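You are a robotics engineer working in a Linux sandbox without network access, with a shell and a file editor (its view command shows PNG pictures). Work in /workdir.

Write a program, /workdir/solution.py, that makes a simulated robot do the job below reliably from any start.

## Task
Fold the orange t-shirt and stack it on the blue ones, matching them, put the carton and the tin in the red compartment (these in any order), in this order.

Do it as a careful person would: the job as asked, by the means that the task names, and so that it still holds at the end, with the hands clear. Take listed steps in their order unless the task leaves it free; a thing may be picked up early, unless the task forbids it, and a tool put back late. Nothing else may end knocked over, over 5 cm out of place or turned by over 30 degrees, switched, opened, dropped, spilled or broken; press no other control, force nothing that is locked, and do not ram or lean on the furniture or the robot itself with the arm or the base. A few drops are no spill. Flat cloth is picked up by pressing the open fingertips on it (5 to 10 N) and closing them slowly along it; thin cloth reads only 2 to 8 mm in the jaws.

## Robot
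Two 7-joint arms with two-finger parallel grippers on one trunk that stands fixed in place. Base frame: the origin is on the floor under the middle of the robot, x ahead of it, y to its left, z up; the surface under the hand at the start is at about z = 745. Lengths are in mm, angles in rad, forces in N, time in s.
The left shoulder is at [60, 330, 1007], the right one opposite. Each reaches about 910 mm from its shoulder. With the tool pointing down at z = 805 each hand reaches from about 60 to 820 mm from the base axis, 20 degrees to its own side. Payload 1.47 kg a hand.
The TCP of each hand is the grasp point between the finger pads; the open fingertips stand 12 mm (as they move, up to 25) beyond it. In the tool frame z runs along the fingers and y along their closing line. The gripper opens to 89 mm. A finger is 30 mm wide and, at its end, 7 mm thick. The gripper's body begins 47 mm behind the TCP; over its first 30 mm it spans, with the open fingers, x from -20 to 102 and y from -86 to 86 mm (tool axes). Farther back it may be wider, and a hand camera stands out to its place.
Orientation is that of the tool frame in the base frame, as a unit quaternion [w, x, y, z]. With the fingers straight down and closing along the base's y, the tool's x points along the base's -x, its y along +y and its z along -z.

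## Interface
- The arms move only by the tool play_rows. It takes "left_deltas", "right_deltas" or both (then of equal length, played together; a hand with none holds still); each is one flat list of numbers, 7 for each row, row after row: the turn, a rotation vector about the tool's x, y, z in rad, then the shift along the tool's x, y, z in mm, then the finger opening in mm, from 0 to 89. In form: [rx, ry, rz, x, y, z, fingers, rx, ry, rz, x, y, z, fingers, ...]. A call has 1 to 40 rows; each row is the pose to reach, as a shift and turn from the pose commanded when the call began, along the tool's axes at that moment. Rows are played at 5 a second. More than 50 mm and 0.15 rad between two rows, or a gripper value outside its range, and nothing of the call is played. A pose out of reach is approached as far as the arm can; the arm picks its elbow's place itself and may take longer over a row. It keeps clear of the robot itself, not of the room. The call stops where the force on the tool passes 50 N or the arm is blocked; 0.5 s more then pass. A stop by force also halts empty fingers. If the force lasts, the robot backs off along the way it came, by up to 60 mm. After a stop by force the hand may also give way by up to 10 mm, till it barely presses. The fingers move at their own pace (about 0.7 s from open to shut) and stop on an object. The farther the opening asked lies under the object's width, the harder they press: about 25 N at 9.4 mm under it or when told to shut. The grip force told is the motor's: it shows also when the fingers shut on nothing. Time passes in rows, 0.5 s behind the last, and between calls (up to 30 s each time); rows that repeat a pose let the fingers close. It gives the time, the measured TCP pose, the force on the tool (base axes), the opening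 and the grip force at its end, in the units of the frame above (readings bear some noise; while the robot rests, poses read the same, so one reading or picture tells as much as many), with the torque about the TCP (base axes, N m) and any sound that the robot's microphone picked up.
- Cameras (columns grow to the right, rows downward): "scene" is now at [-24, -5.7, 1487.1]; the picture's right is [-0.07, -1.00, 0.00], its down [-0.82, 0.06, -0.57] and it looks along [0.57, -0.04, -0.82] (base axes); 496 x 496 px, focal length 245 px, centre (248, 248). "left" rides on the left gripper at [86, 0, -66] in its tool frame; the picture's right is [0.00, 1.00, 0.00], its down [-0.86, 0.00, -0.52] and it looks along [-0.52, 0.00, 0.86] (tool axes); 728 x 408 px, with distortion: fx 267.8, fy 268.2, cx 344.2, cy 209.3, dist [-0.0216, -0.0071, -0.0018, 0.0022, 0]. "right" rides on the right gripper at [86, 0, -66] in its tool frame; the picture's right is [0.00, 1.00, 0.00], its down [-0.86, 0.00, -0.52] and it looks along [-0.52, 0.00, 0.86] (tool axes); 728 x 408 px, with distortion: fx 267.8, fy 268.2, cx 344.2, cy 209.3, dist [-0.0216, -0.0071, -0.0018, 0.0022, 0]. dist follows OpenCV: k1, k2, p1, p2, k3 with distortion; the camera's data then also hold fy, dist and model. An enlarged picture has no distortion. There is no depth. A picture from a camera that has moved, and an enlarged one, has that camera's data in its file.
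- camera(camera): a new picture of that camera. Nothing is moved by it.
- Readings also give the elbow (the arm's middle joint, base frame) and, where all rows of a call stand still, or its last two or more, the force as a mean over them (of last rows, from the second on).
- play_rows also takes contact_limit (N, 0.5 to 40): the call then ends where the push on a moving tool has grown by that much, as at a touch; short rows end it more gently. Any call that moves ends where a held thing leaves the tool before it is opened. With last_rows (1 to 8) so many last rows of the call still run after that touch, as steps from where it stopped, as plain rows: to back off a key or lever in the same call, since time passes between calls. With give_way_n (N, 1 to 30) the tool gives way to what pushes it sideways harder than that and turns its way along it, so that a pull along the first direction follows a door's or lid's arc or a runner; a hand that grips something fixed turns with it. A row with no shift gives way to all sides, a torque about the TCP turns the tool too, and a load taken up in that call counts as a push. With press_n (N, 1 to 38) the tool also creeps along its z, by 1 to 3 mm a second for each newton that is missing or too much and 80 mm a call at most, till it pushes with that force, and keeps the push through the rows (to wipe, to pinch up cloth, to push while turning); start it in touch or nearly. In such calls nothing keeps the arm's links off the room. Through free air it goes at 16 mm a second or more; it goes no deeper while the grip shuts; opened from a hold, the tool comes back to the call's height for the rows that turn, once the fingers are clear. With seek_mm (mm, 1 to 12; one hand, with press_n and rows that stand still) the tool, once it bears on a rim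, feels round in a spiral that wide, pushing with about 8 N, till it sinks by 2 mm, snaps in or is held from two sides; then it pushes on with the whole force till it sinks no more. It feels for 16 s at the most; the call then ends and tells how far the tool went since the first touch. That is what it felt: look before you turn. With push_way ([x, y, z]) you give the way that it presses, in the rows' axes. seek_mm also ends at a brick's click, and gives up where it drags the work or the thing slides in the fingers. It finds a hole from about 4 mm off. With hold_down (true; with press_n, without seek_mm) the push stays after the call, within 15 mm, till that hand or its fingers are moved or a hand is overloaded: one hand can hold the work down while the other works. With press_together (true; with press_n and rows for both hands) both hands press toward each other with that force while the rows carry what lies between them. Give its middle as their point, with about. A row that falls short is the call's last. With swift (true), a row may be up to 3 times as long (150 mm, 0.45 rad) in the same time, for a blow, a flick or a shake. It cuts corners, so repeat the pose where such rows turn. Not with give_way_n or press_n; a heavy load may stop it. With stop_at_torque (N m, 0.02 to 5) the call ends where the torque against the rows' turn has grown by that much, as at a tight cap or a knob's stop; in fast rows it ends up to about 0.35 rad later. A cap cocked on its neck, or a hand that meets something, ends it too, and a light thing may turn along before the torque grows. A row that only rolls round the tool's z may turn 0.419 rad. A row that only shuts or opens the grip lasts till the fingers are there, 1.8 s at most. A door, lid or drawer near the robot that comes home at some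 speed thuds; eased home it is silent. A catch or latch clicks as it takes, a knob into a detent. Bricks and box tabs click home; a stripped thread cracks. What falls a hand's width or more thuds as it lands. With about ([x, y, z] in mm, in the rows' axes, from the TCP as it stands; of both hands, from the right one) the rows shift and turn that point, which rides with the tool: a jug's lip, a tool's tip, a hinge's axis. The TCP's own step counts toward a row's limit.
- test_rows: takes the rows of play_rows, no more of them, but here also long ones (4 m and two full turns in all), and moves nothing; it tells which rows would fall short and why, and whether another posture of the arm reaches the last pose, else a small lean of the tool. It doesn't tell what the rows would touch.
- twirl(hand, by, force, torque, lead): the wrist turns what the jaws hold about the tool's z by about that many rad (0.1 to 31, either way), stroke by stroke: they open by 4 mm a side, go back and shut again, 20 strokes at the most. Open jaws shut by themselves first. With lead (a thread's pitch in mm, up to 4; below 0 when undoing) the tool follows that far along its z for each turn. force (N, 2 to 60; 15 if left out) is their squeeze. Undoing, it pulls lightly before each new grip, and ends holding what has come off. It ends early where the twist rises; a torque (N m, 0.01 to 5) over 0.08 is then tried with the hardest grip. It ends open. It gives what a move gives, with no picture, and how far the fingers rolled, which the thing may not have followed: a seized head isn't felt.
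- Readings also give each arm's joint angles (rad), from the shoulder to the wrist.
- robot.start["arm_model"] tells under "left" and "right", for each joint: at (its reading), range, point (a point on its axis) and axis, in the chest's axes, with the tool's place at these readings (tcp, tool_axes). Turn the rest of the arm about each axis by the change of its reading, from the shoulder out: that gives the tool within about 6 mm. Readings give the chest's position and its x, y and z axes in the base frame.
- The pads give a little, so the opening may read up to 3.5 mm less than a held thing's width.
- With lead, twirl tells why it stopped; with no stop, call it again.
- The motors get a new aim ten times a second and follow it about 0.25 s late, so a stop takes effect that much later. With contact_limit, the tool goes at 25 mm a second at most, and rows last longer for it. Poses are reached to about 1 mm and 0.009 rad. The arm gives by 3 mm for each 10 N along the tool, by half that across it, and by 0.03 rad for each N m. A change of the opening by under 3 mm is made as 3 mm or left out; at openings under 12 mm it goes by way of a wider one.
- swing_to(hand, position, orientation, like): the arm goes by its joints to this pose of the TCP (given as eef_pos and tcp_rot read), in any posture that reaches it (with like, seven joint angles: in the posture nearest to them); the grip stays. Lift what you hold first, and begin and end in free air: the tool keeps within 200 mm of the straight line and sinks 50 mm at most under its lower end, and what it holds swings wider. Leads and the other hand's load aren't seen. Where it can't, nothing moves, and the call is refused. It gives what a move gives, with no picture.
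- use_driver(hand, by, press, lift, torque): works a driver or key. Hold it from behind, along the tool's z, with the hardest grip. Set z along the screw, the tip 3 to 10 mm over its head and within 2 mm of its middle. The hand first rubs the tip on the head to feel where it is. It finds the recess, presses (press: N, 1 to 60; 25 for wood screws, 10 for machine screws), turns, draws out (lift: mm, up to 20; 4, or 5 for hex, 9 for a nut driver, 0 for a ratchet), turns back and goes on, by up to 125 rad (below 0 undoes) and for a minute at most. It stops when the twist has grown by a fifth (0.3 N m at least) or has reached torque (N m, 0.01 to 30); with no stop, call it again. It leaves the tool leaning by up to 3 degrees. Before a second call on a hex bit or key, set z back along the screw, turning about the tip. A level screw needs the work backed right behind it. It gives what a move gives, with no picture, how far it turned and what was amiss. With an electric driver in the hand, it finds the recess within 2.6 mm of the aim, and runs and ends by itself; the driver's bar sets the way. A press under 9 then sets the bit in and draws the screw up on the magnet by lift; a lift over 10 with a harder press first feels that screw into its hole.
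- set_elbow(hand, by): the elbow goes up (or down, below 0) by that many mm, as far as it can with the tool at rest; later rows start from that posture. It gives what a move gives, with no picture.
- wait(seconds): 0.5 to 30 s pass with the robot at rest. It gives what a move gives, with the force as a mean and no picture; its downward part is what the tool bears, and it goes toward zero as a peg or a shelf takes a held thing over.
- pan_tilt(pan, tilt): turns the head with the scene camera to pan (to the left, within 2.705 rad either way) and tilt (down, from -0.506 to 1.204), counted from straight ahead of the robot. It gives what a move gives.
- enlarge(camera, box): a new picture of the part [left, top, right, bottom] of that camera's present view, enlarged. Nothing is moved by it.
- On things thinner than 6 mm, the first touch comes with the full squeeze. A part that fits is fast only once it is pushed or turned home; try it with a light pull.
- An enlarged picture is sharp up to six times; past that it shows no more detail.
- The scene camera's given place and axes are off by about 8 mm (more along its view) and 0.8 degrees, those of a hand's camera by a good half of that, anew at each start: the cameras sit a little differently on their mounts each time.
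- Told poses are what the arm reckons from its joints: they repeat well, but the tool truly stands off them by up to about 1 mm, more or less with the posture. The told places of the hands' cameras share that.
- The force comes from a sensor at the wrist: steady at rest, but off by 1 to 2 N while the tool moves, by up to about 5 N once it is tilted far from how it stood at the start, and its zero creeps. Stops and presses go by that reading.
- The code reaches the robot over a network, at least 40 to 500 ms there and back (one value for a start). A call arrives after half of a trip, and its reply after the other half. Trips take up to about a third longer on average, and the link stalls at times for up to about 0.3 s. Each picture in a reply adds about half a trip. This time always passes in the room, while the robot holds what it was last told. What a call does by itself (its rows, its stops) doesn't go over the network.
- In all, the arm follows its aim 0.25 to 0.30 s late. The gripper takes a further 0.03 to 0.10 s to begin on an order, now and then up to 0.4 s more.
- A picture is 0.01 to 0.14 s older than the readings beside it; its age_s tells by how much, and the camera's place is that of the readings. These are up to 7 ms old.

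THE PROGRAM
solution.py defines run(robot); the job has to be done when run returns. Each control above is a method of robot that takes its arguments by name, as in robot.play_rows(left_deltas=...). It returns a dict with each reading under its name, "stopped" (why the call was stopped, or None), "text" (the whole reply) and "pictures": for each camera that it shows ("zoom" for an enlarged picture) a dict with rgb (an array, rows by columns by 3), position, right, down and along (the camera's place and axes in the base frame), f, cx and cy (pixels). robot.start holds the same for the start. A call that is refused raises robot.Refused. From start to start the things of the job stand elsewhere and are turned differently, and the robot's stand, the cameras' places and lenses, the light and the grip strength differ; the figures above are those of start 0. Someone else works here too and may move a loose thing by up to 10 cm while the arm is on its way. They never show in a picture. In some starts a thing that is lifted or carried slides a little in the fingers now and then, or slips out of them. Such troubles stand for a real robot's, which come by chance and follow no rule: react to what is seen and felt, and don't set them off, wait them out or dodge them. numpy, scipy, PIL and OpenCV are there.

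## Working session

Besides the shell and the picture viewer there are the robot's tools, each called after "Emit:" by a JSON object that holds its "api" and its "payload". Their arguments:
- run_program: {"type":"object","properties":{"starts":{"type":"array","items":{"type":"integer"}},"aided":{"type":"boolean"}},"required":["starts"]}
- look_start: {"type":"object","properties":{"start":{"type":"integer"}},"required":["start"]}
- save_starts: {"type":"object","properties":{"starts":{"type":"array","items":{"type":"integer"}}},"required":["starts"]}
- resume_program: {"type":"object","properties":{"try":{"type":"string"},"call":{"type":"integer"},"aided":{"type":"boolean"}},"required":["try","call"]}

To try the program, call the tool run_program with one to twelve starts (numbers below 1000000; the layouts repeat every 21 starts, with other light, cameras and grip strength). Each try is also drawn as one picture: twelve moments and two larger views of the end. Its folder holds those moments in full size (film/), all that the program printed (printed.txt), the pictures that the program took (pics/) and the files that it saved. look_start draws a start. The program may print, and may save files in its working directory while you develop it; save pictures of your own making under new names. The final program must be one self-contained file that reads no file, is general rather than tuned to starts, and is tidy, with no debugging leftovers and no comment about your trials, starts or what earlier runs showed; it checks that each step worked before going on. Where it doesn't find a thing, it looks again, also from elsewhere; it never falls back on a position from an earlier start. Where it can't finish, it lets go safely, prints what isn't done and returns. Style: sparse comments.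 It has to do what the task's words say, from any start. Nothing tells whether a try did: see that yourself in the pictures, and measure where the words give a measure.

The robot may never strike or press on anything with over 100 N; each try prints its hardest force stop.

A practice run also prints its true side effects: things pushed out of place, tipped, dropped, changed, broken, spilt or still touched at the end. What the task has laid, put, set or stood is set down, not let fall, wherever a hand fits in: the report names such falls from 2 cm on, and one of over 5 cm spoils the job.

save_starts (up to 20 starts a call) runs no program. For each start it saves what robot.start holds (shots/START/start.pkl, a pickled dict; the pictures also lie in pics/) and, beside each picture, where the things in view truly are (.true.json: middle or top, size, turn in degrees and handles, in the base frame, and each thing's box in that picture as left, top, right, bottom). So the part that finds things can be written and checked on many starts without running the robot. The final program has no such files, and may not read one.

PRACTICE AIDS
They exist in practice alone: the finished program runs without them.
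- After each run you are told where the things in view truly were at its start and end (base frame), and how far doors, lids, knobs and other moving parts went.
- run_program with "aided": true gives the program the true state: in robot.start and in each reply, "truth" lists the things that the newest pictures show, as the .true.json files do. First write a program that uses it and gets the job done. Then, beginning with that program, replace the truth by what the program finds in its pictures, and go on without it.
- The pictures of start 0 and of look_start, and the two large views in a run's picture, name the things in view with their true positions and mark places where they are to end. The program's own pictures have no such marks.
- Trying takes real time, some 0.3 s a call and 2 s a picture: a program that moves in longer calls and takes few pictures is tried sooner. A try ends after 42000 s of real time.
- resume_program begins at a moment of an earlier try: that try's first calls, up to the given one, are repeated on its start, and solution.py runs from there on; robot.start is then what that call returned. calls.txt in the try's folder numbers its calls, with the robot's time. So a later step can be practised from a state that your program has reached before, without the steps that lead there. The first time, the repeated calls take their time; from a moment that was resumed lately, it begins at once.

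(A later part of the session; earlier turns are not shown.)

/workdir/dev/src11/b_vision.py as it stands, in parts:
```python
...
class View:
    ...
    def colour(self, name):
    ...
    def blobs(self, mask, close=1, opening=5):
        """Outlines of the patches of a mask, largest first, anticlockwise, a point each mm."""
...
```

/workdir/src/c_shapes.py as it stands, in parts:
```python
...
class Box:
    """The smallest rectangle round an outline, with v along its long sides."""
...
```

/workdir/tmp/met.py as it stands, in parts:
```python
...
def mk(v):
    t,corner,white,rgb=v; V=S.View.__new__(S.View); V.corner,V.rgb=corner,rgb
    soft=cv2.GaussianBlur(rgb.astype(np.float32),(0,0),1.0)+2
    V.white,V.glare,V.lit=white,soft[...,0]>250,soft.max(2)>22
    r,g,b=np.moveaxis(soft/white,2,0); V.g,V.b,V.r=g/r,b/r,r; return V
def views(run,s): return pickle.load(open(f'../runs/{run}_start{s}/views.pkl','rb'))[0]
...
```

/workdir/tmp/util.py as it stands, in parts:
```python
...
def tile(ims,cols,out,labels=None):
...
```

View /workdir/tmp/o.png

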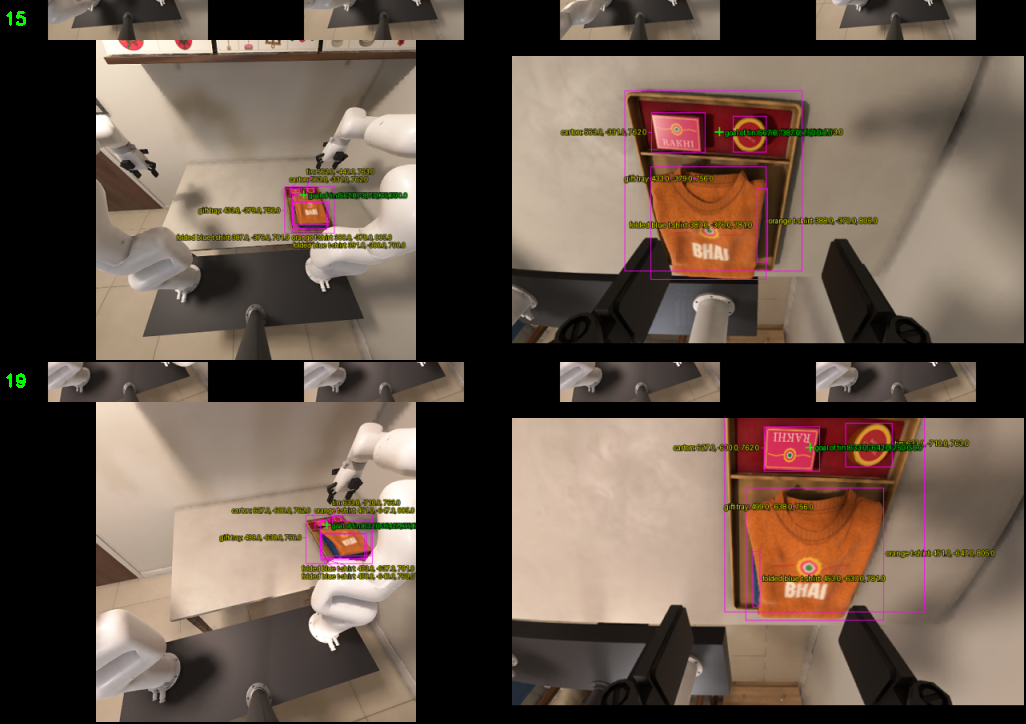

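```bash
cd /workdir && cp -r src dev/src13 && sed -n 20,26p runs/013_start15/calls.txt | cut -c1-260; ls runs/013_start15/pics | head -8; ls runs/013_start15/pics | wc -l; cat tmp/dry.py; cat tmp/util.py | head -30; sed -n 176,235p runs/013_start2/notes.txt | cut -c1-210 | tail -32
```

```text
20 31.2 s swing_to
21 31.4 s enlarge
22 33.4 s swing_to
23 35.6 s play_rows
24 37.9 s play_rows
25 42.3 s play_rows
26 45.7 s play_rows
000_left.json
000_left.png
000_right.json
000_right.png
000_scene.json
000_scene.png
005_zoom.json
005_zoom.png
106
import sys,os,importlib; sys.path[:0]=['/workdir','/workdir/dev']
from mock2 import Mock2; import solution as S, numpy as np
for n in map(int,sys.argv[1].split(',')):
    importlib.reload(S)
    if os.path.exists('notes.txt'): os.remove('notes.txt')
    m=Mock2(n,S); f=S.Job.choose_site; m.sites=[]
    def g(s,*a): m.sites.append(f(s,*a)); return m.sites[-1]
    S.Job.choose_site=g; leans=[]; p=S.Arms.pinch
    def pinch(s,spots,*a,**k):
        r=p(s,spots,*a,**k); leans.append('/'.join('%.2f,%.2f'%(abs(s.q[h][4:6]@spots[h][1]),abs(s.q[h][4:6]@S.left_of(spots[h][1]))) for h in spots).replace('0.00,0.00','-').replace('0.','.')+(' c%d'%S.clearance(s.q) if len(spots)>1 and S.clearance(s.q)<200 else '')); return r
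    S.Arms.pinch=pinch; pl=S.Arms.play; low=[]
    def play(s,rows,**k):
        if len(rows)>1:
            c=min(S.clearance(dict(left=a,right=b)) for a,b in zip(rows['left'],rows['right']))
            if c<145: low.append((len(S.LOG),round(c)))
        return pl(s,rows,**k)
    S.Arms.play=play
    S.run(m); t=open('notes.txt').read()
    print(n,m.st['t'],[l[5:] for l in t.split('\n') if l.startswith('site')],' | '.join(leans),low,[l for l in t.split('\n') if l.startswith(('TROUB','slid','in '))],t[t.index('Traceback'):][-700:] if 'Traceback' in t else '')
import sys,pickle,json,glob,numpy as np,cv2
def load(png):
    c=json.load(open(png[:-4]+'.json')); c={k:(np.array(v) if isinstance(v,list) else v) for k,v in c.items()}
    c['rgb']=cv2.imread(png)[...,::-1].copy(); return c
def proj(cam,P):
    d=np.asarray(P,float)-cam['position']; z=d@cam['along']; x=d@cam['right']/z; y=d@cam['down']/z
    if cam.get('dist') is not None:
        k1,k2,p1,p2,k3=cam['dist']; r=x*x+y*y; s=1+r*(k1+r*(k2+r*k3)); x,y=x*s+2*p1*x*y+p2*(r+2*x*x),y*s+p1*(r+2*y*y)+2*p2*x*y
    return np.stack([cam['cx']+cam['f']*x,cam['cy']+cam.get('fy',cam['f'])*y],-1)
def rect(cam,c,hx=300,hy=300,z=748,s=1.0,grid=0):
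    X,Y=np.meshgrid(c[0]+hx-np.arange(int(2*hx*s))/s,c[1]+hy-np.arange(int(2*hy*s))/s,indexing='ij')
    uv=proj(cam,np.stack([X,Y,0*X+z],-1)).astype(np.float32)
    im=cv2.remap(cam['rgb'],uv[...,0],uv[...,1],cv2.INTER_LINEAR)
    if grid:
        for x in range(-2000,2000,grid):
            r=int((c[0]+hx-x)*s); k=int((c[1]+hy-x)*s)
            if 0<=r<im.shape[0]: im[r,::3]=(0,255,255); cv2.putText(im,str(x),(0,r),0,.35,(0,0,0),1)
            if 0<=k<im.shape[1]: im[::3,k]=(0,255,255); cv2.putText(im,str(x),(k,10),0,.35,(0,0,0),1)
    return im
def tile(ims,cols,out,labels=None):
    rows=[]
    ims=[np.ascontiguousarray(i) for i in ims]
    for i,l in zip(ims,labels or []): cv2.putText(i,str(l),(4,24),0,0.55,(0,255,0),2)
    for r in range(0,len(ims),cols):
        h=max(i.shape[0] for i in ims[r:r+cols])
        rows.append(np.hstack([np.pad(i,((0,h-i.shape[0]),(0,2),(0,0))) for i in ims[r:r+cols]]))
    W=max(r.shape[1] for r in rows)
    cv2.imwrite(out,np.vstack([np.pad(r,((0,2),(0,W-r.shape[1]),(0,0))) for r in rows])[...,::-1])
185 play_ put_away/shift  t 410.4 real 4408 ('l', [470, -120, 770], [0.1, 0.7, -0.5], 68.7) ('r', [540, -484, 1010], [-0.3, -0.1, -0.2], 88.7)  stopped in row 3 (left hand): the force on the tool changed by as 
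186 play_ put_away/shift  t 413.2 real 4412 ('l', [471, -120, 941], [-0.2, 0.2, 0.0], 86.1) ('r', [540, -484, 1010], [-0.1, -0.2, -0.3], 88.7)   
187 swing put_away/locate/see_things/look/park/swing  t 416.6 real 4417 ('l', [540, 560, 1010], [-0.2, 0.6, -0.5], 86.1) ('r', [540, -484, 1010], [-0.2, 0.0, -0.6], 88.7)   
188 enlar put_away/locate/see_things/look/enlarge small t 416.6 real 4418 ('l', [540, 560, 1010], [-0.2, 0.6, -0.5], 86.1) ('r', [540, -484, 1010], [-0.2, 0.0, -0.6], 88.7)   
189 swing put_away/over_tray/look_down/swing  t 419.2 real 4421 ('l', [541, 559, 1010], [-0.1, 0.7, -0.7], 86.1) ('r', [385, -443, 1139], [-0.2, -0.2, -0.5], 88.7)   
190 play_ put_away/over_tray/look_down  t 420.8 real 4423 ('l', [541, 560, 1010], [-0.1, 0.7, -0.8], 86.1) ('r', [385, -443, 1139], [-0.3, -0.2, -0.4], 88.7)   
191 enlar put_away/over_tray/look_down/glance/enlarge  t 420.8 real 4424 ('l', [541, 560, 1010], [-0.1, 0.7, -0.8], 86.1) ('r', [385, -443, 1139], [-0.3, -0.2, -0.4], 88.7)   
192 swing put_away/shift/home_in/look_down/swing  t 423.7 real 4428 ('l', [541, 560, 1010], [0.0, 0.0, -0.7], 86.1) ('r', [392, -119, 939], [-0.3, -0.2, -0.2], 88.7)   
193 play_ put_away/shift/home_in/look_down  t 425.3 real 4430 ('l', [541, 560, 1010], [-0.1, 0.2, -0.7], 86.1) ('r', [392, -119, 939], [-0.4, 0.1, -0.3], 88.7)   
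194 enlar put_away/shift/home_in/look_down/glance/enlarge carton t 425.3 real 4431 ('l', [541, 560, 1010], [-0.1, 0.2, -0.7], 86.1) ('r', [392, -119, 939], [-0.4, 0.1, -0.3], 88.7)   
195 play_ put_away/shift/home_in  t 427.6 real 4434 ('l', [541, 560, 1010], [0.2, 0.5, -0.5], 86.1) ('r', [461, -130, 815], [-0.7, 0.0, -0.2], 88.7)   
196 enlar put_away/shift/home_in/glance/enlarge carton2 t 427.6 real 4435 ('l', [541, 560, 1010], [0.2, 0.5, -0.5], 86.1) ('r', [461, -130, 815], [-0.7, 0.0, -0.2], 88.7)   
197 play_ put_away/shift/home_in  t 429.3 real 4436 ('l', [541, 560, 1010], [0.0, 0.5, -0.5], 86.1) ('r', [471, -130, 815], [-0.4, 0.0, -0.2], 88.7)   
198 enlar put_away/shift/home_in/glance/enlarge carton2 t 429.3 real 4437 ('l', [541, 560, 1010], [0.0, 0.5, -0.5], 86.1) ('r', [471, -130, 815], [-0.4, 0.0, -0.2], 88.7)   
199 play_ put_away/shift  t 430.7 real 4439 ('l', [541, 560, 1010], [0.2, 0.5, -0.5], 86.1) ('r', [473, -130, 811], [-0.5, 0.0, -0.1], 88.7)   
200 play_ put_away/shift  t 433.2 real 4442 ('l', [541, 560, 1010], [0.2, 0.6, -0.4], 86.1) ('r', [473, -129, 768], [-0.4, -0.2, -0.3], 88.7)   
201 play_ put_away/shift  t 435.7 real 4447 ('l', [541, 560, 1010], [0.2, 0.5, -0.5], 86.1) ('r', [473, -129, 768], [-0.5, -0.6, 3.2], 68.7)   
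202 play_ put_away/shift  t 439.1 real 4460 ('l', [541, 560, 1010], [0.0, 0.7, -0.4], 86.1) ('r', [602, -389, 800], [-0.6, 0.5, 0.0], 68.7)   
203 play_ put_away/shift  t 440.4 real 4473 ('l', [541, 560, 1010], [-0.3, 0.8, -0.4], 86.1) ('r', [603, -390, 783], [-1.0, 0.0, 5.2], 68.7)   
204 play_ put_away/shift  t 442.1 real 4479 ('l', [541, 560, 1010], [-0.3, 0.9, -0.8], 86.1) ('r', [602, -389, 774], [0.4, -0.1, 0.4], 68.4)  stopped in row 4 (right hand): the force on the tool changed by as m
205 play_ put_away/shift  t 444.9 real 4487 ('l', [541, 560, 1010], [-0.1, 1.0, -0.6], 86.1) ('r', [601, -390, 939], [-0.4, -0.2, -0.4], 85.5)   
206 swing put_away/locate/see_things/look/park/swing  t 447.0 real 4491 ('l', [541, 560, 1010], [0.1, 0.8, -0.2], 86.1) ('r', [542, -483, 1011], [-0.4, 0.0, -0.2], 85.5)   
207 enlar put_away/locate/see_things/look/enlarge small t 447.0 real 4492 ('l', [541, 560, 1010], [0.1, 0.8, -0.2], 86.1) ('r', [542, -483, 1011], [-0.4, 0.0, -0.2], 85.5)   
208 swing put_away/locate/look_down/swing  t 449.9 real 4496 ('l', [541, 560, 1010], [-0.1, 0.7, -0.1], 86.1) ('r', [540, -440, 1028], [-0.3, -0.3, -0.4], 85.5)   
209 play_ put_away/locate/look_down  t 451.5 real 4499 ('l', [541, 560, 1010], [-0.1, 0.8, -0.2], 86.1) ('r', [540, -440, 1028], [-0.4, -0.4, -0.3], 88.7)   
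210 enlar put_away/locate/look_down/glance/enlarge seek t 451.5 real 4500 ('l', [541, 560, 1010], [-0.1, 0.8, -0.2], 86.1) ('r', [540, -440, 1028], [-0.4, -0.4, -0.3], 88.7)   
211 swing put_away/in_compartment/over_tray/look_down/swing  t 454.3 real 4505 ('l', [541, 560, 1010], [0.2, 0.5, -0.4], 86.1) ('r', [386, -442, 1139], [-0.6, -0.2, -0.5], 88.7)   
212 play_ put_away/in_compartment/over_tray/look_down  t 456.0 real 4508 ('l', [541, 560, 1010], [0.3, 0.4, -0.4], 86.1) ('r', [386, -442, 1139], [-0.6, -0.1, -0.5], 88.7)   
213 enlar put_away/in_compartment/over_tray/look_down/glance/enlarge  t 456.0 real 4509 ('l', [541, 560, 1010], [0.3, 0.4, -0.4], 86.1) ('r', [386, -442, 1139], [-0.6, -0.1, -0.5], 88.7)   
214 swing put_away/in_compartment/look_down/swing  t 458.9 real 4512 ('l', [541, 560, 1010], [0.1, 0.2, -0.3], 86.1) ('r', [540, -440, 1029], [-0.7, 0.0, -0.3], 88.7)   
215 play_ put_away/in_compartment/look_down  t 460.6 real 4514 ('l', [541, 560, 1010], [-0.1, 0.2, -0.2], 86.1) ('r', [540, -440, 1029], [-0.7, 0.1, -0.1], 88.7)   
216 enlar put_away/in_compartment/look_down/glance/enlarge in t 460.6 real 4515 ('l', [541, 560, 1010], [-0.1, 0.2, -0.2], 86.1) ('r', [540, -440, 1029], [-0.7, 0.1, -0.1], 88.7)   
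```

```bash
cd /workdir/tmp && python - <<'E'
import pickle,numpy as np,cv2
from met import *
from util import *
ims=[];lab=[]
for s in (9,11,12,15,16,17,19,0,2):
    out=[]
    for k,v in enumerate([v for v in views('013',s) if v[0] in('carton','carton2','in','small')][:22]):
        W=mk(v); r=[]
        for m in (W.colour('pink'), W.colour('pink')|(W.lit&(W.b>W.g+0.03)&(W.g<0.95)&(W.b<1.1)&(W.b>0.6))):
            L=W.blobs(m,11,7); B=[S.Box(l) for l in L]; B=[b for b in B if b.long>40]
            r.append('%dx%d'%(B[0].long,B[0].short) if B else '-')
        out.append(v[0][0]+v[0][-1]+':'+(r[0] if r[0]==r[1] else '>'.join(r)))
        if s==12 and v[0]=='carton' and not ims: ims=[v[3],np.dstack([W.colour('pink')*255]*3).astype(np.uint8),np.dstack([m*255]*3).astype(np.uint8)]
    print(s,*out)
tile(ims,3,'o.png')
E
```

```text
9 sl:72x63>75x69 sl:72x62>75x69 sl:72x63>75x69 sl:72x63>75x69 sl:72x63>75x69 sl:72x62>75x69 in:- sl:72x63>75x69 cn:55x47>70x51 c2:67x56>69x59 c2:67x57>69x61 sl:73x62>76x69 cn:66x47>70x51 c2:65x52>66x57 c2:63x56>66x59 sl:- in:71x50
11 sl:78x55>82x61 sl:78x56>82x61 sl:78x56>81x62 sl:78x56>83x62 sl:79x56>84x61 sl:79x55>84x62 in:- sl:79x56>85x62 cn:61x44>69x51 c2:61x52>65x57 sl:72x59>76x64 cn:67x49>70x51 c2:65x57>68x60 sl:- in:69x51
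12 sl:76x54>82x60 sl:76x54>83x61 sl:76x55>83x61 sl:76x54>81x61 sl:76x55>81x61 sl:76x55>82x61 in:- sl:76x55>82x61 cn:68x50>74x54 sl:76x55>82x61 cn:67x50>74x54 sl:76x55>80x61 cn:69x50>74x53 sl:77x55>81x61 cn:68x50>74x53 sl:76x55>81x61 cn:68x50>74x54 sl:76x55>81x61 cn:68x50>74x53 sl:77x55>81x62 cn:68x50>74x54 sl:76x55>82x61
15 sl:75x59>82x65 sl:75x59>82x66 sl:75x59>82x66 sl:75x59>82x66 sl:75x59>82x67 sl:75x59>82x66 in:- sl:75x59>82x67 cn:64x49>71x52 c2:67x53>69x58 c2:67x54>69x59 sl:71x63>75x69 cn:71x50>74x53 c2:70x61>73x63 sl:- in:73x55
16 sl:82x50>86x54 sl:82x50>87x54 sl:82x50>87x55 sl:82x50>87x55 sl:82x50>87x54 in:- sl:83x50>87x53 cn:69x47>73x53 c2:71x62>73x64 sl:74x59>77x63 cn:69x49>72x52 c2:65x62>66x64 c2:76x48>80x51 c2:69x55>70x59 sl:73x58>77x61 cn:69x49>72x52 c2:69x55>70x59 c2:68x59>70x62 sl:- in:72x51
17 sl:69x63>72x66 sl:69x63>72x66 sl:69x63>72x67 sl:69x63>72x66 sl:69x63>72x66 sl:69x63>72x66 in:- sl:69x63>72x66 cn:60x49>71x52 c2:68x58>70x60 c2:68x60>69x61 sl:72x59>75x62 cn:68x50>73x52 c2:67x58>69x60 sl:- in:72x51
19 sl:80x50>87x54 sl:80x50>85x54 sl:80x50>85x54 sl:79x50>86x55 sl:80x50>87x55 in:- sl:80x51>87x55 cn:69x48>72x52 c2:69x61>72x63 sl:- in:72x52
0 sl:79x52>85x58 sl:78x52>86x58 sl:79x52>86x58 sl:79x52>83x57 sl:79x52>85x57 sl:79x52>84x57 in:- sl:79x52>84x57 cn:69x50>72x52 c2:67x58>70x60 sl:- in:72x51
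2 sl:81x52>88x56 sl:82x52>90x56 sl:82x52>89x57 sl:82x51>87x56 sl:82x51>87x55 sl:82x51>87x56 in:- sl:82x51>90x55 cn:68x49>71x52 c2:67x59>71x61 sl:72x62>77x68 cn:67x48>71x50 c2:64x54>67x57 c2:64x56>67x58 sl:- in:72x52
```

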